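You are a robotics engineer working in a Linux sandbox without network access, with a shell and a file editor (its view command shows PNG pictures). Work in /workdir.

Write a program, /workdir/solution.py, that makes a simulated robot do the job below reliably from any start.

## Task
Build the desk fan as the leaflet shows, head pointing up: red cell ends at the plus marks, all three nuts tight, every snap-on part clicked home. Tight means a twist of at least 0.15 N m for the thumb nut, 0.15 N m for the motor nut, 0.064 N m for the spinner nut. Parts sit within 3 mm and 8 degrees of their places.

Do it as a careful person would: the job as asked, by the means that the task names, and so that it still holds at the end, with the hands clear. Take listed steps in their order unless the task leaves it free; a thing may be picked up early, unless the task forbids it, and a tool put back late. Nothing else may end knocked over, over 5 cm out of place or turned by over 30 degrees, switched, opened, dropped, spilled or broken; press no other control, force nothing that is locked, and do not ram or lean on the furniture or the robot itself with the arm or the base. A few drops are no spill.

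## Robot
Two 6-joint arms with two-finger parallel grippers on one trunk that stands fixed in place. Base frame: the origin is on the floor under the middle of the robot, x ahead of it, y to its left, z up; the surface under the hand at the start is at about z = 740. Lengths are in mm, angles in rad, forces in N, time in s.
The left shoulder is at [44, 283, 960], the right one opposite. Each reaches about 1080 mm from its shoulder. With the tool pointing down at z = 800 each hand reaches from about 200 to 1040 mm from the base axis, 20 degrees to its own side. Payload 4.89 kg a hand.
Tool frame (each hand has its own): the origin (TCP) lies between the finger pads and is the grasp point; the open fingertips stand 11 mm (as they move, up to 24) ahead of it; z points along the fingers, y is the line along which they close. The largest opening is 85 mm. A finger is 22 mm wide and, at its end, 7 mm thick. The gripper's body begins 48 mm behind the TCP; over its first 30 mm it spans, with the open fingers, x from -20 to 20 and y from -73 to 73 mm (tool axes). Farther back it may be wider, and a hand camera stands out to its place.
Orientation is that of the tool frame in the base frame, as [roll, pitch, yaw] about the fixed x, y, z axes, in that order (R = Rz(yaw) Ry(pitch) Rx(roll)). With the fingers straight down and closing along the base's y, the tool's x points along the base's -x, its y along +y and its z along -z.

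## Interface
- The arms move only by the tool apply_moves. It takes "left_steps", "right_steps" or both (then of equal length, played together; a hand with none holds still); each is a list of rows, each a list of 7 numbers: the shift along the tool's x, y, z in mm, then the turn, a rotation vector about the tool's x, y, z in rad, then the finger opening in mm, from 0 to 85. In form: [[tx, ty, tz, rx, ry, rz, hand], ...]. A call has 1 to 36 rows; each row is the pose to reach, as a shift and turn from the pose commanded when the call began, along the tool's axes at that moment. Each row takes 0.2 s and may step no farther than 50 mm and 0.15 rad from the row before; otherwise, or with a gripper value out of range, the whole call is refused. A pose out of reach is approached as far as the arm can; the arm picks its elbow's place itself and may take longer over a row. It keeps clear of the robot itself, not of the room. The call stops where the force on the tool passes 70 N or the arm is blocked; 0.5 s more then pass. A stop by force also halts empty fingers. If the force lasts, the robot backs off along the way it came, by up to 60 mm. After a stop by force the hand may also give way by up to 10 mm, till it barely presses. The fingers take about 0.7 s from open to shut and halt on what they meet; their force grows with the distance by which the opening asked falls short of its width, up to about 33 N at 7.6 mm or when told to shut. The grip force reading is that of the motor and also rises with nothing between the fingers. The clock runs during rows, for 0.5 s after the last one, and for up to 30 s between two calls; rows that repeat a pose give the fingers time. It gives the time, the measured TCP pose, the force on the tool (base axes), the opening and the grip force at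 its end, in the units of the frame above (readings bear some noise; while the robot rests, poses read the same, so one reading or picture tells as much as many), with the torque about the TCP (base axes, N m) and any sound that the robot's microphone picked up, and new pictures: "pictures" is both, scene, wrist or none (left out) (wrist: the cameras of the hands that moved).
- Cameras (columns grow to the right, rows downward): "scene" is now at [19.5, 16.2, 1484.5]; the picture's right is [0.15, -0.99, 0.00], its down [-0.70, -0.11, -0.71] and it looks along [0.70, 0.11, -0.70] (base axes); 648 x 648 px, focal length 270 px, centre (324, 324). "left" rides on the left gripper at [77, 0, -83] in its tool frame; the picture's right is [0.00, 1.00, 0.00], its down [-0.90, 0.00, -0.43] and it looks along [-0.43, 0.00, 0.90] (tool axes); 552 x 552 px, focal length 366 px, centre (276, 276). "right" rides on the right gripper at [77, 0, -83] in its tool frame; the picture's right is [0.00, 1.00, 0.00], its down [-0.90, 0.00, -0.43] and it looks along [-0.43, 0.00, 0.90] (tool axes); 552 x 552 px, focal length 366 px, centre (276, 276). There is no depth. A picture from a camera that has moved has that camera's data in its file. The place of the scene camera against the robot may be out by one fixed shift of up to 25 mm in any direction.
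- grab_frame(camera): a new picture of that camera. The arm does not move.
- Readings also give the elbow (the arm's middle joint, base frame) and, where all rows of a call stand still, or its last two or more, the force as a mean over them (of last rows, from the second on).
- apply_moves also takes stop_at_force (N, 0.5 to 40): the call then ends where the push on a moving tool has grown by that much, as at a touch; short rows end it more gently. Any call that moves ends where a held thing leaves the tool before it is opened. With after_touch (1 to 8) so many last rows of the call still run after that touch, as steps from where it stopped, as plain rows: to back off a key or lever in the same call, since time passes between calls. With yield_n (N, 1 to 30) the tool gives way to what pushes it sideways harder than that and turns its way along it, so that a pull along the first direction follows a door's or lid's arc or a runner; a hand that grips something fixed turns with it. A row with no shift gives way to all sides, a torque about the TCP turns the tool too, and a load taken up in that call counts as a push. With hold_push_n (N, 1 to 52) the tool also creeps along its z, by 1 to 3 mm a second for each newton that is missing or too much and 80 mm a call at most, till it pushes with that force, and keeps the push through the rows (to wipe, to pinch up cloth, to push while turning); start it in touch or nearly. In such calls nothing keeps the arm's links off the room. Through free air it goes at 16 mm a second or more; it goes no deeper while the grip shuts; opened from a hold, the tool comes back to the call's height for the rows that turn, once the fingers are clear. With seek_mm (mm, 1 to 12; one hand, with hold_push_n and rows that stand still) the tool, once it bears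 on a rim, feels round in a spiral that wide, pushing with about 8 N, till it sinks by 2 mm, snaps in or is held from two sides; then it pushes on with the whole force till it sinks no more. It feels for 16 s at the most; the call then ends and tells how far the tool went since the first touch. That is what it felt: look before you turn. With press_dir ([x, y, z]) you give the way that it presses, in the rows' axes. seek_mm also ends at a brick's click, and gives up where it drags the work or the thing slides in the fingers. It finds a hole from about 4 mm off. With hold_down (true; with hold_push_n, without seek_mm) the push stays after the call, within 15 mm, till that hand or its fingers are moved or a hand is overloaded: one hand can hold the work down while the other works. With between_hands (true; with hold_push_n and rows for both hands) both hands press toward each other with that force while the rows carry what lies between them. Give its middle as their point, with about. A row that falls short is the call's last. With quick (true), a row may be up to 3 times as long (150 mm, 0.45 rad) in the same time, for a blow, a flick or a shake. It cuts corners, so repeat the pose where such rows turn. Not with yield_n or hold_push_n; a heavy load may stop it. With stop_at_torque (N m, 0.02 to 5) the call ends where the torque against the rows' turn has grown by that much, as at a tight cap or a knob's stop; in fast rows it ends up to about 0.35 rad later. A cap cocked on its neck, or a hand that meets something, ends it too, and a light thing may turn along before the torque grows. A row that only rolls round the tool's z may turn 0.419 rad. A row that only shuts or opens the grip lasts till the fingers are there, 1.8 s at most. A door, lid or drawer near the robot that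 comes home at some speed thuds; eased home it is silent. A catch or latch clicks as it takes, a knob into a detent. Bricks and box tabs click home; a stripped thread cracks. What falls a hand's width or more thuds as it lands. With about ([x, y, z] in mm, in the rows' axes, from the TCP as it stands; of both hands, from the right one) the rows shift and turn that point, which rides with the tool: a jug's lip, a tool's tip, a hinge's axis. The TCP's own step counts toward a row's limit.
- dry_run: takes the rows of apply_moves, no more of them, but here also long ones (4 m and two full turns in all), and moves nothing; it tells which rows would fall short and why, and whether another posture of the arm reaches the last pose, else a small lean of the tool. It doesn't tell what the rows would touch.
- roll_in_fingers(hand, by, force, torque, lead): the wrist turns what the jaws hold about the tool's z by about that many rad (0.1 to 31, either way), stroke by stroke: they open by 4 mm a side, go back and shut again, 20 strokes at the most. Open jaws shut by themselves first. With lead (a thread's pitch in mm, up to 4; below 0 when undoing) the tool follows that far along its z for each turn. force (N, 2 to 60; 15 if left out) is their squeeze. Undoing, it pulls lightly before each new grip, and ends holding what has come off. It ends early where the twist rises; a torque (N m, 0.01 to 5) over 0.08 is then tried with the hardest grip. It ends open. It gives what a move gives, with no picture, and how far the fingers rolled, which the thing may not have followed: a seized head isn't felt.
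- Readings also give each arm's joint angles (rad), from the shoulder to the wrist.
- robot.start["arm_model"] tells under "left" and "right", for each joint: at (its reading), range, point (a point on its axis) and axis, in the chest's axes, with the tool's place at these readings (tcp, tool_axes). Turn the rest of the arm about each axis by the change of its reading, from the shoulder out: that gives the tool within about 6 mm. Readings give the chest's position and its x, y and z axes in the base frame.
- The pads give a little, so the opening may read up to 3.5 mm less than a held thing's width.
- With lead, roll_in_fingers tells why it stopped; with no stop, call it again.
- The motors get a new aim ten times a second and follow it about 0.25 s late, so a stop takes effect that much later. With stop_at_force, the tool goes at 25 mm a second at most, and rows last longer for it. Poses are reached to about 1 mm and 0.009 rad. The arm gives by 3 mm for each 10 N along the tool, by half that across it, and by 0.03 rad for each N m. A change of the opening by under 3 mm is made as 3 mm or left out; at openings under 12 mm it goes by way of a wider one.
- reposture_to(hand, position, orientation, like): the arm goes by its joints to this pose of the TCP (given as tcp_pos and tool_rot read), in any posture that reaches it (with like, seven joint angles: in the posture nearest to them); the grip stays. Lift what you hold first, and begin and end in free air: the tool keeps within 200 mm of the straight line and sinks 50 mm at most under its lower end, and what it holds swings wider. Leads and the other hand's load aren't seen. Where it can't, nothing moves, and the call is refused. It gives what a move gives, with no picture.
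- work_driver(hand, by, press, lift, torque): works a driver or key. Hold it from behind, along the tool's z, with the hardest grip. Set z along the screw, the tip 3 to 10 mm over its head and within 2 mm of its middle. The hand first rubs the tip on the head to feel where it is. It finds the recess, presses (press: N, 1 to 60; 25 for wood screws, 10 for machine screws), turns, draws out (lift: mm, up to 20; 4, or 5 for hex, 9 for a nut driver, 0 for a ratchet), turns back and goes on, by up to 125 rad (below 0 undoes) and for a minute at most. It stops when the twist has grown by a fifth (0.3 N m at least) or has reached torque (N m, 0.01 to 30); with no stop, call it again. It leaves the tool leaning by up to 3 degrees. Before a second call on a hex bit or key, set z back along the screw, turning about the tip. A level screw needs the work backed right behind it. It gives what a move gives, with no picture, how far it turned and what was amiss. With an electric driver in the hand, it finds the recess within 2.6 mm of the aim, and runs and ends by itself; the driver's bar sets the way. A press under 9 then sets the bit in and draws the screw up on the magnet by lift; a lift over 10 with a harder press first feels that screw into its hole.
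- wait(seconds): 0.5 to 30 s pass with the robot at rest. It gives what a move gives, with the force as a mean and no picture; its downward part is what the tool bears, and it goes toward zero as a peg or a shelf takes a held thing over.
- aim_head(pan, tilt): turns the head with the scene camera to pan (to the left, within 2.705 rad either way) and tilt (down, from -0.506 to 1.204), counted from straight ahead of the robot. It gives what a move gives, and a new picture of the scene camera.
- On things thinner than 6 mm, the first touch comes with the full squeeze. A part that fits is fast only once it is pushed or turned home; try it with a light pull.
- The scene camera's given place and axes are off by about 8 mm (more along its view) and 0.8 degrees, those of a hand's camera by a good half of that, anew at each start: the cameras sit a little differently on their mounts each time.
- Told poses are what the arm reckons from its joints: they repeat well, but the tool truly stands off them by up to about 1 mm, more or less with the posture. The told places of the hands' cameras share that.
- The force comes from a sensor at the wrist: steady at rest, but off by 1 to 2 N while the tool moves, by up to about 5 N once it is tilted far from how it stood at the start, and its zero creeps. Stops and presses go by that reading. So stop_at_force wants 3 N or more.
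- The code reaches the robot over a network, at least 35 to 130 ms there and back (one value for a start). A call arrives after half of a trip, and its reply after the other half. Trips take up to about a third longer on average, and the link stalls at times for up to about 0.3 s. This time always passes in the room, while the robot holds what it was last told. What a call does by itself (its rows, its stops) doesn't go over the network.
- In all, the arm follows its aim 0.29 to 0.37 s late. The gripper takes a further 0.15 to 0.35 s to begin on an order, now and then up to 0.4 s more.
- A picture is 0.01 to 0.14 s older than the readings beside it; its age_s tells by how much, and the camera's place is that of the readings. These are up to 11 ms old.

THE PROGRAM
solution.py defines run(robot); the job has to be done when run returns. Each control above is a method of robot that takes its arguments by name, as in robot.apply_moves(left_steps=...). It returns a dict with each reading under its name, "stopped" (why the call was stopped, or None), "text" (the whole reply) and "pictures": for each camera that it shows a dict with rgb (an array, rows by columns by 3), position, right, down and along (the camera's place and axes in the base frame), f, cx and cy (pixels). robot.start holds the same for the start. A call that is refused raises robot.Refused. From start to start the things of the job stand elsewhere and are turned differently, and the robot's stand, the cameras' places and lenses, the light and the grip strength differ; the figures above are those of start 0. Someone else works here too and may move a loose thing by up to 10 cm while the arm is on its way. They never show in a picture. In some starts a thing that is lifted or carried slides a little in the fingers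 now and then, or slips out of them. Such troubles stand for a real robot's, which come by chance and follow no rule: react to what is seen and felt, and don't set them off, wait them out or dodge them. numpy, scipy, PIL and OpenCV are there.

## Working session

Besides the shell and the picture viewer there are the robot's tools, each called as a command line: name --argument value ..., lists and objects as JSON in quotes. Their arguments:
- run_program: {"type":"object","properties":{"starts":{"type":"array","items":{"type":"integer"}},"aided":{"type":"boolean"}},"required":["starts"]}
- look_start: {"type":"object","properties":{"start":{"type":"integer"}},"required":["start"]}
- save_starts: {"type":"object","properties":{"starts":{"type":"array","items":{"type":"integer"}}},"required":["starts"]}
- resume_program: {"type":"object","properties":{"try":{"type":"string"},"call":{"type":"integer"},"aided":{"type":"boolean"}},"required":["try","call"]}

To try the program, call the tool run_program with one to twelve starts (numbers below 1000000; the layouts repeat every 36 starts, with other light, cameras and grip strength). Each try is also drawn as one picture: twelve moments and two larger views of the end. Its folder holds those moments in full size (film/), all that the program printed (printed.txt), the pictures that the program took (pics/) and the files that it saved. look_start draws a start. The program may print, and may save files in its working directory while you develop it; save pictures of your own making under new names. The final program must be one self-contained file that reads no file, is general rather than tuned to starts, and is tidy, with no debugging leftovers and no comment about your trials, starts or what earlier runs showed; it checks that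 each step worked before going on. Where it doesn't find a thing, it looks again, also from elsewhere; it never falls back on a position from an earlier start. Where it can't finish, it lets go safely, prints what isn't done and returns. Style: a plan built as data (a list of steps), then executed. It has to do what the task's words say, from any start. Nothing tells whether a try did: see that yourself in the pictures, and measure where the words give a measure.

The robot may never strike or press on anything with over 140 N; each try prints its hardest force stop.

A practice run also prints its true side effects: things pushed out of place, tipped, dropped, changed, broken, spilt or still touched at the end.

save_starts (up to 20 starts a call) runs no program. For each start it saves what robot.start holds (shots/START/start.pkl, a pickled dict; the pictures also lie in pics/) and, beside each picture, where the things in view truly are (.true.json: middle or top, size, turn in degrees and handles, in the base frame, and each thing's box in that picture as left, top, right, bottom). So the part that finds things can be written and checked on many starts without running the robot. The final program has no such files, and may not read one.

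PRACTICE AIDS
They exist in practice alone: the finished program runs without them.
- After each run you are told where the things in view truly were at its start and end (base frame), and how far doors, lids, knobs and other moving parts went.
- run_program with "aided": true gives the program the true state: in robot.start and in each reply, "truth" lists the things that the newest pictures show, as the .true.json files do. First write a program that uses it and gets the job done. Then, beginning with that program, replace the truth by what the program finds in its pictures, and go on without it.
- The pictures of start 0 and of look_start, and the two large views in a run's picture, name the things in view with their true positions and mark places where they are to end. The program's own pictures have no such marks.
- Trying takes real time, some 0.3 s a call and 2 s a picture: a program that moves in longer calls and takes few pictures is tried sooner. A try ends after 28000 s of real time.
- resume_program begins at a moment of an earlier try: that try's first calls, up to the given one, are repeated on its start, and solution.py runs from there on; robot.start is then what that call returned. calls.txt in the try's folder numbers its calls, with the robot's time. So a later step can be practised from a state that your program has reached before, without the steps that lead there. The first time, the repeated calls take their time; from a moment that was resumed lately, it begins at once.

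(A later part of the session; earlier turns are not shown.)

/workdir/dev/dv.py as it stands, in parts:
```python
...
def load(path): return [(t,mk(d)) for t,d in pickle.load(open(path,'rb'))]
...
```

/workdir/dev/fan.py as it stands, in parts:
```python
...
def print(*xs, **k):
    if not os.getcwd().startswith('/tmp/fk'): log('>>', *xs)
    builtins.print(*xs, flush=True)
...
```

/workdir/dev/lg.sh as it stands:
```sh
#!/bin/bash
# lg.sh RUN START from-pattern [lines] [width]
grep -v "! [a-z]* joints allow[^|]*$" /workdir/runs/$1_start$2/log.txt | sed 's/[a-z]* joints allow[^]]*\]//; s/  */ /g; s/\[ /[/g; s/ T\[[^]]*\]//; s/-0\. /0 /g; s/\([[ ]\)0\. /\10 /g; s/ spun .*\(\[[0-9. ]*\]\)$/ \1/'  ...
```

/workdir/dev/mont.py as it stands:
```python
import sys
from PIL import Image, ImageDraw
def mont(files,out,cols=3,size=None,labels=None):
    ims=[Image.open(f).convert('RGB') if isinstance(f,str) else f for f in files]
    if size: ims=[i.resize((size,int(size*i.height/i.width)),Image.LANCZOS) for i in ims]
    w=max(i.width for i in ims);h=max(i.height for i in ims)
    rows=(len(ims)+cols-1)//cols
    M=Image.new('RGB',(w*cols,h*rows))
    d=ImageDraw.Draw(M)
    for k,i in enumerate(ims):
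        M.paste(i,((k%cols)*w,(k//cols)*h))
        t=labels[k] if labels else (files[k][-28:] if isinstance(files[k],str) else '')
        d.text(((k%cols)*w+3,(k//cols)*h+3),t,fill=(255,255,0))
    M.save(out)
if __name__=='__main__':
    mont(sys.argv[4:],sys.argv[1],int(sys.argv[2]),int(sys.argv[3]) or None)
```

```bash
cd /workdir; cat src/g_room.py
```

```text
# --------------------------------------------------------------------------- room to move, and ways to take hold

FINGERTIPS = Grip(0, 0)
SLANT = 1.1     # how far the tool may lean to right a thing
ATTITUDES = ((0, 0), (0.25, 3), (-0.25, 3), (math.pi / 2, 14), (-math.pi / 2, 14), (math.pi, 28))   # tilts, their costs


def crowding(clearance):
    return 8 / (clearance + 1.2) - 0.6 if clearance > -0.6 else math.inf


def arms_apart(a, b):
    """The room between two sets of balls."""
    return (np.linalg.norm(a[0][:, None] - b[0], axis=2) - a[1][:, None] - b[1]).min()


def pinched(points, offset, tip):
    """The middle and width of what pads at this offset and depth close on, if it would stay between them."""
    outside = np.maximum(np.abs(points[:, 0] - offset) - 9, points[:, 2] - tip + 2)
    held, near = points[outside < 0], points[outside < 4.6]
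    if len(held):
        low, high = held[:, 1].min(), held[:, 1].max()
        a, b = held[held[:, 1] < low + 0.5, ::2], held[held[:, 1] > high - 0.5, ::2]
        opposed = np.maximum(a.min(0) - b.max(0), b.min(0) - a.max(0)).max() < 1 + 0.1 * (high - low)
        if opposed and np.ptp(near[:, 1]) - 0.7 < high - low < 68:
            return (low + high) / 2, high - low
    return None


@dataclass
class Choice:
    """Which arm holds a thing how, and where it sets it down."""
    cost: float
    taking: float           # the part of the cost that comes of where the thing lies
    arm: Arm
    thing: Thing
    width: float
    hold: np.ndarray        # the tool's pose in the thing's frame
    place: np.ndarray


class Bench:
    """The things on the table, and the room that they leave."""

    def __init__(self, arms, things=()):
        self.arms, self.things = arms, list(things)
        self.places, self.inland = np.zeros((0, 2)), np.zeros(0)    # places on the table, and how far from its edge

    def map_table(self, chart):
        inland = ndimage.distance_transform_edt(np.pad(chart.bench, 1))[1:-1:4, 1:-1:4] * chart.STEP
        self.places, self.inland = chart.low + 4 * chart.STEP * np.argwhere(inland)[:, ::-1], inland[inland > 0]

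    def other(self, arm):
        return self.arms[arm is self.arms[0]]

    def standing(self):
        return [thing for thing in self.things if not thing.lost and all(thing is not arm.load for arm in self.arms)]

    def fan(self):
        return [thing for thing in self.things if thing.fitted]

    def loose(self, kind=None):
        return [thing for thing in self.standing() if not thing.fitted and kind in (None, thing.kind)]

    def fitted(self, kind):
        return next(thing for thing in self.fan() if thing.kind is kind)

    def whole_fan(self, but=None):
        """The fan as one shape, its pose, and the solids that may hide some of it."""
        base, parts = self.fitted(BASE), [thing for thing in self.fan() if thing is not but]
        others = [t for t in self.standing() if t not in parts and gap(t.pose, base.pose)[0] < t.kind.radius + 160]
        return Group((t.kind.shape, inv(base.pose) @ t.pose) for t in parts), base.pose, [t.solid for t in others]

    def shift_fan(self, pose):
        change = levelled(pose) @ inv(self.fitted(BASE).pose)
        for thing in self.fan():
            thing.pose = levelled(change @ thing.pose)

    def on_fan(self, thing):
        return math.dist(thing.position[:2], self.fitted(BASE).position[:2]) < 100 and thing.position[2] > TABLE_Z + 3

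    def missing(self):
        return [kind for kind in KINDS for _ in range(kind.count - sum(t.kind is kind for t in self.things))]

    def around(self, thing):
        """The solids that may hide some of the thing."""
        return [other.solid for other in self.standing() if other is not thing
                and math.dist(other.position[:2], thing.position[:2]) < other.kind.radius + thing.kind.radius + 90]

    def top(self, things):
        return max([thing.top for thing in things if thing.kind is not LEAFLET] + [TABLE_Z])

    def clearance(self, shape, pose, but=None, enough=12.0):
        """How far the shape at this pose is from the things, up to what is enough."""
        (low, high), back, best = shape.extent, inv(pose), enough
        middle, size = apply(pose, (low + high) / 2), np.linalg.norm(high - low) / 2 + enough
        for thing in self.standing():
            if thing is not but and math.dist(thing.position[:2], middle[:2]) < size + thing.reach:
                points = apply(back @ thing.pose, thing.kind.shape.draped if thing.fitted else thing.kind.shape.cloud)
                points = points[((points > low - best) & (points < high + best)).all(1)]
                best = min(best, shape.distance(points).min(initial=best))
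        return best

    def arm_clearance(self, arm, pose, other_pose):
        """How far the arm is from the other arm, and its limbs from the table and the things."""
        balls = arm.balls(pose)
        centres, radii = (part[:-len(HAND_BALLS)] for part in balls)
        low = (centres[:, 2] - radii).min()
        tall = [thing for thing in self.standing() if thing.top > low - 15 or thing.kind is LEAFLET]
        return min([arms_apart(balls, self.other(arm).balls(other_pose)), low - TABLE_Z]
                   + [(thing.distance(centres) - radii).min() for thing in tall])

    def clear(self, arm, pose, margin):
        """Whether the arm, with its fingers as they are or will be and with its load, has room at this pose."""
        return (all(self.clearance(shape, pose @ local, None, margin) >= margin for shape, local in arm.solids())
                and self.arm_clearance(arm, pose, self.other(arm).pose) >= margin - 15)

    def clear_over(self, arm, pose, floor=TABLE_Z):
        """The lowest pose over this one at which the hand has room and is above the floor with its load."""
        lowest = min(shape.lowest(pose @ local) for shape, local in arm.solids())
        for by in max(0, floor - lowest) + np.arange(0, 200, 8):
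            if self.clear(arm, arm.within_reach(raised(pose, by)), 12):
                return raised(pose, by)
        raise Trouble(f"the {arm.name} hand has no room")

    def route(self, arm, goal):
        """The lowest way up, across and down on which the hand and its load keep clear of everything."""
        start, floor = arm.pose, self.top(self.loose()) + 10
        low = max(self.clear_over(arm, pose, floor)[2, 3] for pose in (start, goal))
        for margin, height, bulge in product((11, 4), np.arange(low, max(low + 1, 1070), 16), (0, 120)):
            a, b = (arm.within_reach(raised(pose, height - pose[2, 3])) for pose in (start, goal))
            if all(self.clear(arm, pose, margin) for pose in arm.path(a, b, 15, bulge)):
                up, down = arm.column(start, start[2, 3], height, 30), arm.column(goal, height, goal[2, 3], 30)
                return up + up[-1:] + arm.path(a, b, 45, bulge) + [b for _ in down[:1]] + down
        raise Trouble(f"the {arm.name} arm has no clear way")

    def ease(self, arm, pose, width, spreads, but):
        """The cost of taking hold or letting go at this pose, and the best opening for it."""
        strain = arm.strain(pose)
        if strain == math.inf or self.arm_clearance(arm, pose, self.other(arm).home) < 10:
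            return math.inf, width + spreads[-1]
        strain += crowding(self.clearance(hand_shapes(round(width))[0], pose, but)) / 2
        best = math.inf, width + spreads[-1]
        for spread in spreads:
            if strain + 14 / spread < best[0]:
                cost = sum(crowding(self.clearance(shape, pose, but)) for shape in hand_shapes(round(width + spread)))
                best = min(best, (strain + cost + 14 / spread, width + spread))
        return best

    def taking(self, arm, pose, width, thing):
        return self.ease(arm, pose, width, (15, 10, 6), thing)

    def leaving(self, arm, pose, width, thing):
        return self.ease(arm, pose, width, (11, 7, 4), thing)

    def easiest(self, ways):
        """The best choice among these ways, each with its own cost, an arm, a thing, a width, a hold and places."""
        best, limit, known = None, math.inf, {}
        bounds = [own + arm.strain(thing.pose @ hold) for own, arm, thing, _, hold, _ in ways]
        for k in np.argsort(bounds, kind="stable"):
            own, arm, thing, width, hold, places = ways[k]
            if bounds[k] + 2.3 >= limit:
                break
            taking = own + self.taking(arm, thing.pose @ hold, width, thing)[0]
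            if taking + 1.3 < limit and self.holds_clear(thing.kind, width, hold):
                for place in places:
                    key = arm, thing, width, (np.round(place @ hold, 2) + 0.0).tobytes()
                    if key not in known:
                        known[key] = self.leaving(arm, place @ hold, width, thing)[0]
                    if taking + known[key] < limit:
                        limit = taking + known[key]
                        best = Choice(limit, taking, arm, thing, width, hold, place)
        return best

    def choose(self, things, places, leans=LEANS, fitting=True):
        """The easiest way to bring one of the things to one of the places, if there is one."""
        return self.easiest([(5 * abs(lean) + 0.1 * (abs(offset) - min(map(abs, grip.offsets))),
                              arm, thing, grip.width, grip.pose(yaw, offset, lean), places)
                             for arm, thing in product(self.arms, things)
                             for grip in thing.kind.grips if grip.fitting or not fitting
                             for yaw, offset, lean in product(grip.yaws, grip.offsets, leans)])

    def righting(self, thing):
        """The easiest way to set a thing that lies askew upright on a spare place or, failing that, on its side."""
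        kind, ways, spare = thing.kind, [], {arm: self.spare_places(thing, [arm]) for arm in self.arms}
        level = math.atan2(thing.pose[2, 1], thing.pose[2, 0])

        def slant(pose, width):
            clear = all(shape.lowest(pose) > TABLE_Z + room for shape, room in zip(hand_shapes(round(width)), (0.7, 4)))
            return tilt_of(pose @ DOWN) if clear else math.inf

        for grip in kind.grips + kind.rescues:
            for yaw, lean in product(np.add(grip.yaws, level * (grip.yaws is ANY_YAW)), np.arange(40) * TURN / 40):
                tool = thing.pose @ grip.pinch(yaw, 0, lean)
                if tilt_of(tool @ DOWN) > SLANT or abs(tool[2, 1]) > 0.55:
                    continue
                rests = [(kind.shape.resting(turned(z=yaw) @ turned(y=tilt) @ turned(z=-yaw)), cost)
                         for tilt, cost in ATTITUDES if abs(tilt) < 1 or kind.radius < 40]
                for offset, side, (depth, own) in product(grip.offsets, (0, 6, -6), ((8, 0), (4, 0.5), (2, 3))):
                    hold = grip.pinch(yaw, offset, lean, side, depth)
                    first = slant(thing.pose @ hold, grip.width)
                    own += 3 * first ** 2 + 8 * abs(tool[2, 1]) + 0.1 * abs(side) + 0.1 * abs(offset)
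                    for rest, cost in rests * (first < SLANT):
                        then = slant(raised(rest @ hold, TABLE_Z), grip.width)
                        if then < SLANT:
                            ways += [(own + cost + 3 * then ** 2, arm, thing, grip.width, hold, spare[arm] @ rest)
                                     for arm in self.arms if spare[arm]]
                            break
        return self.easiest(ways)

    def plucking(self, thing):
        """The easiest way to lift a small thing by any two opposite sides and lay it on a spare place as it is."""
        shape, ways = thing.kind.shape, []
        places = {arm: [place @ shape.resting(thing.pose) for place in self.spare_places(thing, [arm])]
                  for arm in self.arms}
        lines = np.vstack([UP, -UP, [rot(yaw * UP)[0] for yaw in ANY_YAW]]) @ (thing.pose @ shape.laid)[:3, :3].T
        for line, lean in product(lines[np.abs(lines[:, 2]) < 0.75], LEANS):
            ahead = rot(lean * line) @ unit(line[2] * line - UP)
            axes = inv(thing.pose) @ frame(thing.centre, np.c_[cross(line, ahead), line, ahead])
            points = apply(inv(axes), shape.cloud)
            for offset, depth in product(ladder(thing.kind.radius + 6, 7), (24, 18, 13, 9, 6)):
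                tip = points[np.abs(points[:, 0] - offset) < 9, 2].min(initial=99) + depth
                middle, width = pinched(points, offset, tip) or (0, 0)
                hold = axes @ frame((offset, middle, tip - tip_of(width)))
                if width > 1 and hand_shapes(round(width))[0].lowest(thing.pose @ hold) > TABLE_Z + 0.7:
                    own = 4 * abs(lean) + 6 * abs(line[2]) + 0.15 * abs(offset) + 30 / depth
                    ways += [(own, arm, thing, width, hold, places[arm]) for arm in self.arms]
        return self.easiest(ways)

    @staticmethod
    def holds_clear(kind, width, hold):
        """Whether only the pads' faces meet the thing in this hold."""
        points = apply(inv(hold), kind.shape.cloud)
        return all(shape.distance(points).min() > room for spread in (0, 15)
                   for shape, room in zip(hand_shapes(round(width + spread)), (-0.7, 0.8)))

    def spare_places(self, thing, arms):
        """Poses on free stretches of the table, well within the arms' reach, at which the thing could be set down."""
        points = [t.cloud[::3, :2] for t in self.standing() if t is not thing]
        beside_fan = np.linalg.norm(self.places - self.fitted(BASE).position[:2], axis=1) - 115
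        room = np.min([cKDTree(np.vstack(points)).query(self.places)[0], self.inland + 10, beside_fan], axis=0)
        room, way = room - thing.kind.radius, np.linalg.norm(self.places - thing.position[:2], axis=1)
        merit = np.minimum(room, 55) - 0.02 * way
        for arm in arms:
            reach = np.linalg.norm(self.places - arm.shoulder[:2], axis=1)
            merit -= 0.5 * np.maximum(np.maximum(reach - 810, 450 - reach), 0)
        merit[room < 8] = -math.inf
        poses = []
        while len(poses) < 16 and merit.max(initial=-math.inf) > -math.inf:
            spot = self.places[merit.argmax()]
            merit[np.linalg.norm(self.places - spot, axis=1) < 100] = -math.inf
            poses += [upright(*spot, TABLE_Z, yaw_of(thing.pose) + yaw) for yaw in ANY_YAW[::3]]
        return poses

    def detour(self, thing, places, leans):
        """The easiest way to a spare place from which the thing can be brought to one of the places, with both costs."""
        ways = []
        for arms in (self.arms[:1], self.arms[1:], self.arms):
            first = self.choose([thing], self.spare_places(thing, arms), fitting=False)
            if first:
                moved = Thing(thing.kind, first.place)
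                then = Bench(self.arms, [moved] + [t for t in self.things if t is not thing]).choose([moved], places, leans)
                ways += [(first, then)] * bool(then)
        return min(ways, key=lambda way: way[0].cost + way[1].cost, default=(None, None))

    def presses(self, things):
        """For each arm one of the two things, and the pose in which its shut fingertips push it down."""
        options = {(arm, thing): [] for arm, thing in product(self.arms, things)}
        for (arm, thing), yaw, lean in product(options, ANY_YAW, (0.17, 0.35, 0.52)):
            pose = raised(levelled(thing.pose), thing.kind.height) @ FINGERTIPS.pose(yaw, 6.5, lean)
            cost = 5 * lean + arm.strain(pose)
            if cost < math.inf and self.arm_clearance(arm, pose, self.other(arm).home) > 10:
                cost += sum(crowding(self.clearance(shape, pose, thing)) for shape in hand_shapes(0))
                options[arm, thing].append((cost, arm.balls(pose), (arm, thing, pose)))
        pairs = [(a[0] + b[0] + 20 * crowding(min(arms_apart(a[1], b[1]), 60)), a[2], b[2])
                 for order in (things, things[::-1]) for a, b in product(*(options[k] for k in zip(self.arms, order)))]
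        cost, *pair = min(pairs, key=lambda p: p[0], default=(math.inf,))
        if cost == math.inf:
            raise Trouble("the hands have no room to push side by side")
        return pair
```

```bash
cd /workdir; dev/lg.sh 017 50 "== motor @" 70 200; echo; dev/lg.sh 017 37 "== motor @" 60 200
```

```text
== motor @459 t=1012 cpu=81 mem=282 08:43
 [459] take right motor(915.7,-11.6,739.1 y109.7 t0.0) cost 4.0 taking 2.7 lean 20 w 6
 [468] gripped 5.60 off [-0.49 0 -0.02] open 0.95 F[-0.3 0.2 1.1]
 [469] grip motor [-0.24 0.18 -0.51] r[0.1 0.1 0.2] s0.77/67 TRUE[0.6 -0.3 0.5] t0/0 y-1
>> motor: the motor met something on its way down.
>> Trouble: the motor met something on its way down.
>> Trouble: the motor met something on its way down.
>> Trouble: the motor met something on its way down.
>> Trouble: the motor met something on its way down.
 [491] finds 0.50(681.7,-159.9,739.9 y-25.9 t8.1) 0.46(679.8,-158.1,740.7 y97.8 t2.4) 0.46(678.4,-159.5,739.8 y-121.4 t0.6) 0.40(679.3,-164.7,740.1 y-176.1 t10.1)
 [497] made out motor(677.7,-159.2,739.9 y-26.0 t0.0) 0.87 False TRUE[-0.8 0.2 0.2] z774 t0
== motor @498 t=1104 cpu=90 mem=322 08:45
 [504] fan base(734.7,27.9,740.6 y-99.9 t0.0) [-0.54 -0.67 0.06] r[0 0. 0.] s0.66/1232 [1.14 1.14]
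 [504] take right motor(677.8,-159.2,739.9 y-25.9 t0.0) cost 2.3 taking 0.9 lean 0 w 6
 [513] gripped 5.60 off [-0.41 0 0.27] open 0.95 F[0.4 -0.2 0 ]
 [514] grip motor [0.96 -0.16 0.03] r[0.1 0.1 -0.3] s0.76/66 TRUE[0.6 0.4 0 ] t0/0 y0
 [518] load motor [0.33 -0.07 0.43] r[-0.1 0.2 0.1] s0.79/53 | wide [0.3 -0.06 0.52] r[-0.1 0.2 0.1] s0.79/53 TRUE[0.4 0 0.4] t0/0 y0
 [518] seat base(734.2,27.3,740.6 y-99.9 t0.0) [-0.27 -0.11 -0.1 ] r[0 0 -0.1] s0.68/294
 [520] touch [-0.17 -0.4 -0.58] F[0.3 0.3 0.7]
 [528] fan base(733.9,27.2,740.6 y-100.0 t0.0) [0.39 0.01 0.01] r[0 0 0.1] s0.69/1257 [1.22 1.21]
 [528] check motor (-0.1,0.1,-0.1 y1.1 t0.2) 0.78 320 0.71 TRUE[-0.1 -0.3 0.3] z853 t0
== motor nut @528 t=1162 cpu=93 mem=322 08:46
 [528] take right motor nut(785.2,-172.1,739.5 y-0.0 t0.0) cost 2.7 taking 0.9 lean 0 w 49
 [537] gripped 48.80 off [-0.03 0 -0.46] open 0.95 F[-0.3 -0.1 0.3]
 [538] grip motor nut [-0.23 0.3 0.43] r[0 0.2 0 ] s0.65/98 TRUE[0.7 0 -0.3] t0/0 y25
 [542] load motor nut [-0.08 -0.09 -0.05] r[0 0 -0.] s0.79/85 | wide [-0.08 -0.09 -0.05] r[0 0 -0.] s0.79/85 TRUE[0.6 0.4 0.3] t0/0 y25
 [542] seat base(734.3,27.2,740.6 y-99.9 t0.0) [-0.01 -0.01 0.3 ] r[0 0 0.] s0.57/230
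 [544] touch [0.54 0.03 4.2 ] F[-0.2 0.7 0.9]
 [546] stroke 0 -2.64 [0.14 -0.27 3.3 ] F[0.1 -0.1 4.2]
 [552] stroke 1 -2.65 [0.44 -0.07 -0.6 ] F[-0.9 -0.2 3.9]
 [558] ! stopped in row 33 (right hand): the torque grew by the amount asked; the commanded pose is now the measured one
 [558] stroke 2 -1.86 [0.44 -0.27 -1.1 ] F[-1.1 -0.1 0.8]
 [568] twists [0.0, 0.2, 0.26] zero 0.01 F[-2.3 0.8 14.9]
 [577] fan base(734.3,27.2,740.9 y-99.9 t0.0) [0.33 0.05 -0.23] r[0 0 -0.3] s0.69/1209 [1.25 1.25]
 [577] check motor nut (0.0,-0.1,0.0 y0.0 t0.4) 0.78 330 0.77 TRUE[-0.4 -0.3 0.6] z843 t0
== rotor @577 t=1266 cpu=95 mem=322 08:48
 [584] fan base(734.6,27.2,740.6 y-100.1 t0.0) [1.17 0.74 -0.6 ] r[0 0. -0.] s0.66/1520 [1.22 1.32]
 [584] take left rotor(902.4,478.8,739.8 y87.6 t0.0) cost 2.3 taking 0.9 lean 0 w 28
 [593] gripped 28.10 off [0.11 0 -0.34] open 0.95 F[0.2 -0.5 0.5]
 [594] grip rotor [-0.22 0.37 0.25] r[-0.1 -0.2 0.1] s0.97/121 TRUE[2.8 -3. -1. ] t0/0 y-17
 [598] load rotor [0.12 0.23 -0.1 ] r[-0.1 0 0 ] s0.92/121 | wide [0.12 0.23 -0.1 ] r[-0.1 0 0 ] s0.92/121 TRUE[3.2 -3.3 -1.5] t0/0 y-18
 [598] seat base(735.9,27.9,739.7 y-100.1 t0.0) [0.07 0.6 0.31] r[0 0. 0.2] s0.70/182
 [601] touch [0.2 -0.11 -1.02] F[0.4 -0.7 0.9]
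 [609] fan base(735.9,28.5,740.0 y-99.9 t0.0) [0.04 0.09 -0.31] r[0 0 -0.1] s0.84/1087 [1.7 1.68]
 [609] check rotor (-0.0,-0.0,-0.2 y0.6 t0.1) 0.92 489 0.83 TRUE[-3.7 -1.6 1.4] z864 t0
== spinner nut @609 t=1336 cpu=99 mem=322 08:49
 [616] fan base(736.0,28.6,739.7 y-100.1 t0.0) [-1.18 -0.55 0.68] r[0 0 0.] s0.77/1592 [1.55 1.63]
 [616] take right spinner nut(607.0,-422.3,739.7 y0.0 t0.0) cost 2.9 taking 0.9 lean 0 w 25.4
 [625] gripped 26.00 off [-0.07 0 0.29] open 0.95 F[-0.4 0.4 0.4]
 [626] grip spinner nut [-0.6 -0.02 -0.04] r[0 0 -0.] s0.55/46 TRUE[0.9 0.3 -3.5] t0/0 y8
 [630] load spinner nut [-0.1 0.18 -0.37] r[0 0.1 0 ] s0.73/45 | wide [-0.1 0.18 -0.37] r[0 0.1 0 ] s0.73/45 TRUE[0.8 0.4 -3.7] t0/0 y8
 [630] seat base(734.8,28.1,740.4 y-100.1 t0.0) [-0.05 0.03 0.25] r[0 0 -0.] s0.83/381
 [632] touch [0.51 -0.24 4.91] F[-0.3 -0.1 0.8]
 [634] stroke 0 -2.65 [0.71 -0.14 4.41] F[-0.4 -0.6 3.9]
 [640] stroke 1 -2.65 [0.61 -0.14 1.51] F[-0.8 0.3 6.3]
 [646] stroke 2 -2.65 [0.41 -0.44 -1.29] F[-1.3 -0.2 5.3]
 [652] stroke 3 -2.65 [0.51 -0.44 -3.39] F[-1.3 0.7 3.8]
 [658] stroke 4 -2.65 [0.21 -0.34 -1.19] F[-1.4 -0.2 5.8]
 [664] stroke 5 -2.65 [0.21 -0.64 -3.09] F[-1.7 -0.3 5.5]
 [670] stroke 6 -2.65 [0.51 -0.44 -3.49] F[-1.5 0 5.6]
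 [676] ! stopped in row 22 (right hand): the torque grew by the amount asked; the commanded pose is now the measured one
 [676] stroke 7 -0.27 [1.11 0.06 -2.79] F[-0.2 0.3 0.8]
 [692] twists [0.0, 0.12, 0.11, 0.12, 0.11, 0.12, 0.06, 0.12, 0.24] zero 0.02 F[-3.8 0.5 16.1]
 [701] fan base(734.7,28.1,740.6 y-100.1 t0.0) [0.58 0.13 -0.06] r[0 0 -0.3] s0.82/1444 [1.66 1.65]
 [701] check spinner nut (-0.0,-0.0,0.1 y-0.2 t0.8) 0.76 219 0.76 
== domed guard @701 t=1550 cpu=102 mem=322 08:58
 [701] take right domed guard(897.5,-401.8,740.3 y36.9 t0.1) cost 2.2 taking 0.9 lean 0 w 36.8
 [710] gripped 36.90 off [0.59 0 -0.41] open 0.95 F[-0.8 0.2 0 ]
 [711] grip domed guard [0.14 0.05 -0.08] r[0 0.1 0.1] s0.81/199 TRUE[0.3 -0.4 0 ] t0/0 y0
 [715] load domed guard [-0.35 -0.15 0.03] r[0.1 0 0 ] s0.82/182 | wide [-0.41 -0.13 0.03] r[0.1 -0.2 0 ] s0.84/182 TRUE[-0.1 -0.5 -0.5] t0/0 y-0

== motor @458 t=1012 cpu=99 mem=282 08:43
 [465] fan base(640.4,184.7,740.5 y-86.7 t0.0) [-0.37 -0.06 0.2 ] r[0 0 -0.1] s0.86/1214 [1.72 1.73]
 [465] take left motor(648.8,-167.4,740.0 y69.5 t0.1) cost 2.2 taking 0.9 lean 0 w 6
 [474] gripped 5.80 off [0.01 0 -1.05] open 0.95 F[1.2 -0.5 0.6]
 [475] grip motor [-0.3 -0.24 0.03] r[0 -0.1 -0.8] s0.70/65 TRUE[0.2 0.2 0.2] t0/0 y-0
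>> motor: the motor met something on its way down.
>> Trouble: the motor met something on its way down.
>> Trouble: the motor met something on its way down.
>> Trouble: the motor met something on its way down.
>> Trouble: the motor met something on its way down.
 [496] finds 0.66(625.5,-47.2,739.7 y66.4 t0.9) 0.52(625.8,-46.9,740.0 y-81.7 t0.7) 0.45(626.8,-44.3,740.3 y-19.9 t2.6) 0.30(806.1,58.4,747.8 y105.0 t43.9)
 [502] made out motor(625.0,-46.7,740.6 y65.4 t0.2) 0.87 False TRUE[0 0.6 -0.5] z774 t0
== motor @503 t=1118 cpu=109 mem=329 08:45
 [510] fan base(640.1,184.6,740.7 y-86.8 t0.0) [0.45 0.32 -0.15] r[0 0 0.1] s0.75/1244 [1.37 1.38]
 [510] take right motor(625.0,-46.7,740.6 y65.5 t0.1) cost 2.2 taking 0.9 lean 0 w 6
 [519] gripped 5.80 off [0.41 0 0.5 ] open 0.95 F[0 0. 0.4]
 [520] grip motor [-0.18 -0.15 -0.45] r[0 0.3 -0.3] s0.83/66 TRUE[0.6 0.8 -0.9] t0/0 y-0
 [524] load motor [0.04 0.11 0 ] r[0.1 0.1 -0.1] s0.86/57 | wide [0.1 0.12 -0.12] r[0 0. -2.2] s0.87/57 TRUE[0.1 -0.2 -1. ] t1/0 y-0
 [524] seat base(640.5,184.9,740.5 y-86.7 t0.0) [-0.34 0.21 -0.07] r[0 0 -0.] s0.75/288
 [526] touch [0.68 0.66 -0.68] F[0.1 0.3 0.9]
 [534] fan base(640.2,185.2,740.4 y-86.7 t0.0) [0.36 -0.51 -0.03] r[0 0 -0.] s0.70/1276 [1.28 1.26]
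 [534] check motor (0.3,-0.5,0.1 y-0.2 t0.3) 0.83 326 0.75 TRUE[-0.1 0.6 0.5] z853 t0
== motor nut @534 t=1183 cpu=112 mem=329 08:46
 [534] take right motor nut(721.9,-21.4,739.8 y0.0 t0.0) cost 2.7 taking 0.9 lean 0 w 49
 [543] gripped 49.00 off [-0.15 0 0.29] open 0.95 F[0 0. 0.3]
 [544] grip motor nut [-0.13 -0.2 -0.01] r[0.1 0.1 0 ] s0.67/102 TRUE[0.1 0.1 -0.7] t0/0 y-1
 [548] load motor nut [0.09 -0.09 0.08] r[0 -0.1 0 ] s0.62/97 | wide [0.09 -0.09 0.1 ] r[0 -0.1 0 ] s0.62/97 TRUE[0.1 0.1 -0.6] t0/0 y-4
 [548] seat base(640.6,184.6,740.4 y-86.8 t0.0) [-0.12 0.3 -0.02] r[0 0 -0.1] s0.70/208
 [550] touch [-0.19 -1.1 4.54] F[0.2 0.4 0.3]
 [552] stroke 0 -2.64 [0.11 -0.5 3.34] F[-0.5 -0.2 3.7]
 [558] stroke 1 -2.65 [0.11 0 -0.66] F[-0.4 -0.6 5.2]
 [564] ! stopped in row 33 (right hand): the torque grew by the amount asked; the commanded pose is now the measured one
 [564] stroke 2 -1.87 [0.11 0.1 -4.06] F[0.6 -0.2 -0.5]
 [575] twists [0.0, 0.14, 0.05, 0.36] zero 0.00 F[-3.1 -3. 17. ]
 [584] fan base(640.4,184.9,740.4 y-86.9 t0.0) [0.5 -0.27 -0.05] r[0 0 -0.1] s0.49/1342 [0.72 1.35]
 [584] check motor nut (0.1,0.1,0.6 y0.0 t0.5) 0.86 330 0.85 TRUE[0 0.8 0.6] z843 t0
== rotor @584 t=1289 cpu=115 mem=329 08:48
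 [591] fan base(640.9,184.5,740.3 y-83.5 t0.0) [-0.38 -0.19 0.28] r[0 0 -0.1] s0.75/1508 [1.48 1.51]
 [591] take left rotor(851.9,637.8,740.1 y60.3 t0.1) cost 2.3 taking 0.9 lean 0 w 28
 [600] gripped 27.70 off [0.33 0 0.17] open 0.95 F[0.3 0.1 0.5]
 [601] grip rotor [-0.08 -0.49 0.08] r[0.2 -0.1 0.4] s0.94/125 TRUE[-2.8 -1. 0.1] t0/0 y37
 [605] load rotor [-0.2 0.23 0.11] r[0 0 0.] s0.90/123 | wide [-0.29 0.22 0.09] r[-0.1 -0.3 0 ] s0.89/123 TRUE[-2.1 -0.5 0.2] t0/0 y37
 [605] seat base(640.6,184.3,740.6 y-83.6 t0.0) [0 0.29 -0.07] r[0 0 0.] s0.82/192
 [608] touch [-0.06 0.07 -0.28] F[-0.1 0.3 3.2]
 [616] fan base(640.6,184.6,740.5 y-83.5 t0.0) [0.24 -0.26 -0.03] r[0 0 0.1] s0.83/1067 [1.68 1.68]
 [616] check rotor (-0.2,-0.2,-0.3 y0.1 t0.5) 0.94 485 0.83 TRUE[2.2 -0.9 0.7] z864 t0
== spinner nut @616 t=1360 cpu=118 mem=329 08:49
 [616] take left spinner nut(573.5,-215.5,739.5 y-0.0 t0.0) cost 2.9 taking 0.9 lean 0 w 25.4
 [625] gripped 25.60 off [0.03 0 0.57] open 0.95 F[0.8 0 0.9]
 [626] grip spinner nut [-0.09 -0.01 -0.07] r[0 0 0.] s0.74/44 
 [630] load spinner nut [-0.04 -0.08 0.41] r[0 0.1 0 ] s0.78/44 | wide [-0.27 -0.09 0.83] r[0 0.1 0 ] s0.84/44 
 [630] seat base(640.8,184.4,740.5 y-83.4 t0.0) [0.19 0.15 0.16] r[0 0 -0.] s0.88/408
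 [632] touch [-0.63 -0.02 5.59] F[1.4 0.7 1.2]
 [634] stroke 0 -2.65 [-0.83 -0.22 5.09] F[-0.3 0.9 4.2]
 [640] stroke 1 -2.65 [-0.33 -0.02 2.49] F[0.4 -0.6 5.2]
 [646] stroke 2 -2.65 [-0.63 -0.02 -0.41] F[0.6 0 4.4]
 [652] stroke 3 -2.65 [-0.13 0.08 -3.41] F[-0.4 0 4.9]
 [658] stroke 4 -2.64 [-0.53 0.08 -2.61] F[-0.1 -1.2 4.9]
 [664] stroke 5 -2.65 [-0.73 -0.02 -2.81] F[-0.9 0.6 4.9]
 [670] stroke 6 -2.65 [-0.63 0.18 -3.01] F[0.1 0.8 4.9]
```

```bash
cd /workdir; awk '/== motor @459/{f=1} f' runs/017_start50/log.txt | head -24 | cut -c1-260; echo; ls runs/017_start50; sed -n '469,486p' runs/017_start50/calls.txt | cut -c1-300
```

```text
== motor @459 t=1012 cpu=81 mem=282 08:43
  [459] steady motor guard [-0.01  0.01  0.08] r[ 0. -0.  0.] s0.86/831
  [459] take right motor(915.7,-11.6,739.1 y109.7 t0.0) cost 4.0 taking 2.7 lean 20 w 6
  [463] stock motor(915.7,-11.6,739.1 y109.7 t0.0) [-0.73 -0.93  1.15] r[0.  0.  0.7] s0.80/253 0.71
  [468] gripped 5.60 off [-0.49  0.   -0.02] open 0.95 F[-0.3  0.2  1.1] T[-0.06  0.08 -0.01]
  [469] grip motor [-0.24  0.18 -0.51] r[0.1 0.1 0.2] s0.77/67 TRUE[ 0.6 -0.3  0.5] t0/0 y-1
>> motor: the motor met something on its way down.
>> Trouble: the motor met something on its way down.
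>> Trouble: the motor met something on its way down.
>> Trouble: the motor met something on its way down.
>> Trouble: the motor met something on its way down.
  [491] stock motor nut(784.3,-172.4,740.1 y-0.0 t0.0) [ 0.9   0.32 -0.63] r[-0. -0.  0.] s0.92/349 0.88
  [491] finds 0.50(681.7,-159.9,739.9 y-25.9 t8.1) 0.46(679.8,-158.1,740.7 y97.8 t2.4) 0.46(678.4,-159.5,739.8 y-121.4 t0.6) 0.40(679.3,-164.7,740.1 y-176.1 t10.1)
  [497] made out motor(677.7,-159.2,739.9 y-26.0 t0.0) 0.87 False TRUE[-0.8  0.2  0.2] z774 t0
== motor @498 t=1104 cpu=90 mem=322 08:45
  [504] fan base(734.7,27.9,740.6 y-99.9 t0.0) [-0.54 -0.67  0.06] r[0. 0. 0.] s0.66/1232 spun [-0.54 -0.7   0.09] r[0. 0. 0.] s0.66/1231 [1.14 1.14]
  [504] steady motor guard [-0.03 -0.03  0.02] r[ 0. -0. -0.] s0.86/833
  [504] take right motor(677.8,-159.2,739.9 y-25.9 t0.0) cost 2.3 taking 0.9 lean 0 w 6
  [508] stock motor(677.8,-159.2,739.9 y-25.9 t0.0) [-0.08  0.04  0.26] r[ 0.   0.  -0.3] s0.83/249 0.73
  [513] gripped 5.60 off [-0.41  0.    0.27] open 0.95 F[ 0.4 -0.2  0. ] T[-0.02  0.07  0.03]
  [514] grip motor [ 0.96 -0.16  0.03] r[ 0.1  0.1 -0.3] s0.76/66 TRUE[ 0.6  0.4 -0. ] t0/0 y0
  [518] load motor [ 0.33 -0.07  0.43] r[-0.1  0.2  0.1] s0.79/53 | wide [ 0.3  -0.06  0.52] r[-0.1  0.2  0.1] s0.79/53 TRUE[ 0.4 -0.   0.4] t0/0 y0
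  [518] seat base(734.2,27.3,740.6 y-99.9 t0.0) [-0.27 -0.11 -0.1 ] r[ 0.  -0.  -0.1] s0.68/294
  [520] touch [-0.17 -0.4  -0.58] F[0.3 0.3 0.7] T[-0.02  0.1   0.02]

calls.txt
film
film.png
log.txt
pics
printed.txt
solution.py
states
views
469 1032.7 s grab_frame
470 1034.4 s apply_moves
471 1037.9 s apply_moves
472 1040.0 s apply_moves
473 1044.1 s apply_moves
474 1046.3 s apply_moves
475 1049.2 s apply_moves
476 1051.3 s apply_moves
477 1056.7 s apply_moves
478 1058.5 s apply_moves
479 1060.6 s apply_moves
480 1066.1 s apply_moves
481 1069.2 s apply_moves
482 1071.3 s apply_moves
483 1072.4 s apply_moves
484 1074.1 s apply_moves
485 1075.6 s apply_moves
486 1078.5 s apply_moves
```

```bash
cd /workdir; ls runs/017_start50/views | grep -i motor; cat dev/dv.py | head -60; python3 - <<'E'
import pickle,glob,numpy as np
np.set_printoptions(precision=1,suppress=True)
for s in (50,37):
    f=sorted(glob.glob(f'runs/017_start{s}/views/*lost_motor.pkl'))[0]
    d=pickle.load(open(f,'rb'))
    for t in d[-1][1]:
        if t[0]=='motor': print(s,f,t[1][:3,3],t[1][:3,2],t[2:])
E
```

```text
0350_at_motor_guard.pkl
0356_grip_motor_guard.pkl
0360_load_motor_guard.pkl
0370_load_motor_guard.pkl
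0463_at_motor.pkl
0469_grip_motor.pkl
0491_lost_motor.pkl
0497_close_motor.pkl
0508_at_motor.pkl
0514_grip_motor.pkl
0518_load_motor.pkl
0532_at_motor_nut.pkl
0538_grip_motor_nut.pkl
0542_load_motor_nut.pkl
import sys,pickle; sys.path.insert(0,'/workdir/dev')
from fan import *
from PIL import Image, ImageDraw
from mont import mont
np.set_printoptions(precision=2, suppress=True, linewidth=170)
def mk(d):
    t=d['told']; p=dict(rgb=d['rgb'],f=d['f'],cx=d['centre'][0]+.5,cy=d['centre'][1]+.5,right=t[:3,0],down=t[:3,1],along=t[:3,2],position=t[:3,3])
    return View(p,d['tool'],d['opening'],d['correction'])
def load(path): return [(t,mk(d)) for t,d in pickle.load(open(path,'rb'))]
def survey(n): return [v for t,v in load(f'/workdir/runs/009_start{n}/views.pkl')]
CAM={'left':frame([-0.98,-.33,7],rot([-6.5e-3,1.5e-3,13.3e-3])),'right':frame([.9,.5,13.7],rot([5.5e-3,-7.5e-3,1.1e-3]))}
def shots(r):
    from xb import MOUNT
    out=[]
    for i,p in enumerate(pickle.load(open(f'/workdir/runs/{r}_start3/shots.pkl','rb'))):
        h=p.get('hand','left' if i<33 else 'right'); v=View(p,np.eye(4),p['widths'][h] if 'widths' in p else 85,CAM[h]); v.tool=v.told@inv(MOUNT); out.append((p['name'],v))
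    return out
def P(T): return f'({T[0,3]:.1f},{T[1,3]:.1f},{T[2,3]:.1f}) yaw {math.degrees(yaw_of(T)):.1f} tilt {math.degrees(tilt_of(T)):.1f}'
def overlay(view,items,S=2,gamma=1):
    im=Image.fromarray((255*(view.rgb/255.)**gamma).astype(np.uint8)).resize((552*S,552*S),Image.LANCZOS); d=ImageDraw.Draw(im)
    for shape,pose,col in items:
        pts,_,_=visible_edges(view,shape,pose,[])
        for u,v in (view.project(apply(pose,pts))+.5)*S: d.ellipse([u-1,v-1,u+1,v+1],fill=col)
    return im
def ortho(v,pose,z,half,res=.2,gamma=1):
    g=np.arange(-half,half,res); X,Y=np.meshgrid(g,-g); px=v.project(apply(pose,np.stack([X,Y,0*X+z],-1))).astype(np.float32)
    im=Image.fromarray((255*(cv2.remap(v.rgb,px[...,0],px[...,1],cv2.INTER_CUBIC)/255.)**gamma).astype(np.uint8)); d=ImageDraw.Draw(im)
    for k in range(-int(half//10)*10,int(half),10):
        u=(k+half)/res; d.line([u,0,u,8],fill='yellow'); d.text((u+2,8),str(k),fill='yellow'); w=(half-k)/res; d.line([0,w,8,w],fill='yellow'); d.text((10,w-5),str(k),fill='yellow')
    return im
import glob
KK={k.name:k for k in KINDS}
def kept(run,start,n):
    f=sorted(glob.glob(f'/workdir/runs/{run}_start{start}/views/{n:04d}_*.pkl'))[0]; L=pickle.load(open(f,'rb')); V=[]
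    for t,d in L[:-1]:
        d['rgb']=cv2.imdecode(d['jpg'],-1); v=mk(d); v.grip=d['grip']; V.append(v)
    kept.extra=L[-1][2:]
    return V,[Thing(KK[k],*r) for k,*r in L[-1][1]]
def crop(v,items,centre,half=150,S=3,gamma=1):
    im=overlay(v,items,S,gamma); u,w=(v.project(np.array(centre,float))+.5)*S; return im.crop((int(u-half*S),int(w-half*S),int(u+half*S),int(w+half*S)))
def row(ims,path,cols=None):
    cols=cols or len(ims); w,h=max(i.width for i in ims),max(i.height for i in ims); M=Image.new('RGB',(w*cols,h*-(-len(ims)//cols)))
    for k,i in enumerate(ims): M.paste(i,(k%cols*w,k//cols*h))
    M.save('/workdir/view/'+path)
class FakeLink:
    def __init__(s):
        s.reply={}
        for h,y in (('left',480),('right',-480)): s.reply.update({h+'_tcp_pos':[380,y,1020],h+'_tool_rot':[math.pi,0,math.pi],h+'_gripper_width':85})
def bench_of(run,start,n=None,things=None):
    fs=sorted(glob.glob(f'/workdir/runs/{run}_start{start}/states/*.pkl')); f=fs[-1] if n is None else [f for f in fs if int(f[-8:-4])<=n][-1]
    st=pickle.load(open(f,'rb')); L=FakeLink(); b=Bench([Arm(L,h) for h in HANDS],things if things is not None else [Thing(KK[k],*r) for k,*r in st['things']]); b.places,b.inland=st['places'],st['inland']; return b
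50 runs/017_start50/views/0491_lost_motor.pkl [ 679.9 -150.   768.8] [0. 0. 1.] (False, False, True, False)
37 runs/017_start37/views/0496_lost_motor.pkl [631.  -50.7 762.8] [0. 0. 1.] (False, False, True, False)
```

```bash
cd /workdir; cat src/e_kinds.py; grep -n "def motor\b\|MOTOR" src/b_shapes.py
```

```text
# --------------------------------------------------------------------------- the things of the job

LEANS = (0, 0.17, -0.17, 0.35, -0.35, 0.52, -0.52, 0.68, -0.68)
ANY_YAW = tuple(np.arange(24) * TURN / 24)
FLATS, CROSS = (0, math.pi), (math.pi / 2, -math.pi / 2)


@dataclass
class Grip:
    """A way to hold a thing, in its own frame."""
    width: float                    # of what the fingers close on
    tips: float                     # height of the fingertips
    yaws: tuple = ANY_YAW           # the tool's turn about the thing's z
    offsets: tuple = (0,)           # of the pads' middle, across the line along which they close
    fitting: bool = True            # False: good only for moving the thing on the table
    aside: float = 0.0              # of the fingers' middle, along that line

    def pinch(self, yaw, offset, lean, side=0.0, depth=4.0):
        """The tool's pose. It leans about the line along which the fingers close, so far from their tips."""
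        return (turned(z=yaw) @ frame((offset, self.aside, self.tips + 4)) @ turned(y=-lean) @ DOWN
                @ frame((side, 0, depth - tip_of(self.width))))

    def pose(self, yaw, offset, lean):
        """The pinch in which the lowest corners of the pads are at the height of the fingertips."""
        return raised(self.pinch(yaw, offset, lean), 6.5 * abs(math.sin(lean)) - 8.5 * (1 - math.cos(lean)))


@dataclass(eq=False)
class Kind:
    name: str
    shape: Shape
    colour: str                     # of its upper faces
    period: float                   # the turn after which it looks the same; 0 if it is round
    grips: tuple = ()
    marks: tuple = ()               # telling points with their colours
    count: int = 1
    rests: tuple = (0.0,)           # heights over the table at which it may lie
    tells: tuple = ()               # coloured points that tell which way up it lies
    rescues: tuple = ()             # more grips, for when it has fallen

    @cached_property
    def bounds(self):
        """Radius and height."""
        points = self.shape.edges(np.array([1e3, 0, 0]))[0]
        return np.hypot(points[:, 0], points[:, 1]).max(), points[:, 2].max()

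    @property
    def radius(self):
        return self.bounds[0]

    @property
    def height(self):
        return self.bounds[1]

    def turns(self, step):
        """Turns about z that cover all its looks and move its rim by about this many mm each."""
        return np.linspace(0, self.period, max(1, math.ceil(self.period * self.radius / step)), endpoint=False)

    def leeway(self, shift, height, tilt):
        return [shift, shift, height, tilt, tilt, 0.2 if self.period else 0]

    @cached_property
    def probes(self):
        """Groups of points with the colour that each should show: on the thing, around it and its marks."""
        if not self.colour:
            return [[mark for mark in self.marks if (mark[1] == "table") == around] for around in (False, True)]
        step = max(1.5, self.radius / 22)
        axis, levels = ladder(self.radius + 8, step), np.arange(0.5, self.height + 1, 2.0)
        grid = np.stack(np.meshgrid(axis, axis, levels, indexing="ij"), -1)
        solid = np.array([self.shape.distance(row.reshape(-1, 3)) < 0.6 for row in grid]).reshape(grid.shape[:3])
        tops, foot = (solid * (levels + 1)).max(2), solid.any(2)
        inside = ndimage.distance_transform_edt(foot) * step > 2
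        away, nearest = ndimage.distance_transform_edt(~ndimage.binary_fill_holes(foot), return_indices=True)
        outside, tops, groups = np.abs(away * step - 5.5) < 0.7 * step, tops[tuple(nearest)], []
        for where, colour, count in ((inside, self.colour, 36), (outside, "table", 24)):
            cells = np.random.default_rng(0).permutation(np.argwhere(where))[:count]
            groups.append([((axis[i], axis[j], tops[i, j]), colour) for i, j in cells])
        return groups + ([list(self.marks)] if self.marks else [])


def ring(r, z, colour, n=8):
    return tuple(((r * math.cos(a), r * math.sin(a), z), colour) for a in np.arange(n) * TURN / n)


LEAFLET_MARKS = (tuple(((5, y, 8), "bright") for y in range(-204, 205, 24))
                 + tuple(((-7, y, 0), "table") for y in range(-200, 201, 40))
                 + tuple(((x, y, 0), "table") for x in range(4, 60, 8) for y in (-224, 224)))

LEAFLET = Kind("leaflet", leaflet_shape(), None, TURN, marks=LEAFLET_MARKS)
TRAY = Kind("cell holder", tray_shape(), "laden", TURN)
BASE = Kind("base", base_shape(), "lilac", TURN, marks=(((37, 24, 6), "red"), ((-37, 24, 6), "red")))
BALLAST = Kind("ballast", ballast_shape(), "bright", 0, (Grip(32, 9),))
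CELL = Kind("cell", cell_shape(), "green", TURN,
            (Grip(18.2, 7.2, FLATS, (-21, 21)), Grip(18.2, 4, FLATS, fitting=False), Grip(64.6, 6, CROSS, fitting=False)),
            marks=(((28, 0, 17), "red"),), count=2, rests=(0.0, 4.0, 8.0),
            tells=tuple(((28, 9 * math.sin(a), 9 + 9 * math.cos(a)), "red") for a in ANY_YAW[::2]))
BOARD = Kind("speed board", board_shape(), None, TURN, (Grip(6, 12.5),),
             marks=(((-15, 1, 6), "bright"), ((-15, 5, 6), "bright"), *ring(5.5, 11, "blue", 6), *ring(28, 0, "table")),
             tells=(*ring(7.5, 9, "blue"), *ring(10, 0, "green"), *ring(11, 1.4, "green")),
             rescues=(Grip(24.1, -3.3, FLATS), Grip(40.2, -3.3, CROSS)))
DECK = Kind("deck", deck_shape(), "lilac", TURN, (Grip(43.8, 7.7),), marks=(((0, -43, 6), "dim"),))
KNOB = Kind("speed knob", knob_shape(), "bright", TURN, (Grip(24, 3),),
            tells=(((0, -6, 13.7), "dim"), ((0, 1.5, 13.7), "bright"), *ring(1, 0, "dim", 2)))
YOKE = Kind("yoke", yoke_shape(), "violet", math.pi, (Grip(29.6, 0.8, FLATS, (26, -26)),),
            rescues=tuple(Grip(16, 36, CROSS, aside=side * 86) for side in SIDES))
THUMB_NUT = Kind("thumb nut", thumb_nut_shape(), "dark", 0, (Grip(29.6, 7),),
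                 tells=ring(7, 16.1, "dark") + ring(7, 0, "gold"))
MOTOR_GUARD = Kind("motor guard", motor_guard_shape(), "mesh", math.pi, (Grip(39.6, 12),))
CAP = Kind("pivot cap", cap_shape(), "bright", math.pi,
           (Grip(41.2, 7.5, FLATS), Grip(15.5, 8, CROSS, fitting=False)), count=2)
MOTOR = Kind("motor", motor_shape(), "bright", math.pi, (Grip(6, 36),), tells=ring(5, 32, "gold"),
             rescues=(Grip(24, 14, FLATS), Grip(32, 14, CROSS)))
MOTOR_NUT = Kind("motor nut", motor_nut_shape(), "dark", 0, (Grip(49, 5),))
ROTOR = Kind("rotor", rotor_shape(), "violet", TURN / 5, (Grip(28, 15),))
SPINNER_NUT = Kind("spinner nut", spinner_nut_shape(), "bright", 0, (Grip(25.4, 4),),
                   tells=ring(1, 16.5, "bright") + ring(1, 0, "dim"))
DOMED_GUARD = Kind("domed guard", domed_guard_shape(), "mesh", math.pi, (Grip(36.8, 30),))
PIN = Kind("push pin", pin_shape(), "dark", 0, (Grip(13, 12.5, offsets=(0, 4.5, -4.5)),),
           count=2, rests=(0.0, 8.5))
PLUG = Kind("hub plug", plug_shape(), None, 0, (Grip(38.2, 9),),
            marks=(*ring(6, 17, "gold"), *ring(14.5, 17, "violet"), *ring(25, 17, "table")),
            tells=ring(6, 17, "gold") + ring(6, 0, "violet"))

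KINDS = (LEAFLET, TRAY, BASE, DECK, YOKE, MOTOR_GUARD, DOMED_GUARD, ROTOR, CELL, MOTOR_NUT, PLUG, BOARD, MOTOR,
         BALLAST, THUMB_NUT, CAP, SPINNER_NUT, KNOB, PIN)


@dataclass(eq=False)
class Thing:
    kind: Kind
    pose: np.ndarray
    fitted: bool = False            # it is part of the fan by now
    fast: bool = False              # it is pushed or turned home
    lost: bool = False              # it fell, and lies somewhere near its pose
    askew: bool = False             # it came to rest other than upright on the table
    merit: float = 0.0              # how well it matched the pictures when it was last seen

    @property
    def solid(self):
        return self.kind.shape, self.pose

    @property
    def position(self):
        return self.pose[:3, 3]

    @property
    def centre(self):
        return apply(self.pose, self.kind.shape.middle)

    @property
    def cloud(self):
        return apply(self.pose, self.kind.shape.cloud)

    @property
    def top(self):
        return self.cloud[:, 2].max() if self.askew else self.pose[2, 3] + self.kind.height

    @property
    def reach(self):
        """How far it may stretch sideways from its position."""
        return 1.3 * self.kind.radius + self.askew * self.kind.height

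    @property
    def stands(self):
        """Whether it is upright on the table, as far as the eye can tell."""
        return abs(self.pose[2, 3] - TABLE_Z) + self.kind.radius * tilt_of(self.pose) < 3.5

    def distance(self, points):
        return self.kind.shape.distance(apply(inv(self.pose), points))

    def excludes(self, kind, places):
        """At which of these places a thing of that kind has no room beside this one."""
        if self.kind is TRAY and kind is CELL:
            return np.zeros(len(places), bool)
        if self.askew or self.kind in (LEAFLET, TRAY, YOKE, CELL, CAP, BOARD):
            return np.minimum(self.distance(places + 4 * UP), self.distance(places + 11 * UP)) < 1
        core = min(self.kind.radius, 0.6 * self.kind.radius + 10)
        return np.linalg.norm((places - self.position)[:, :2], axis=1) < core + 0.3 * kind.radius
```

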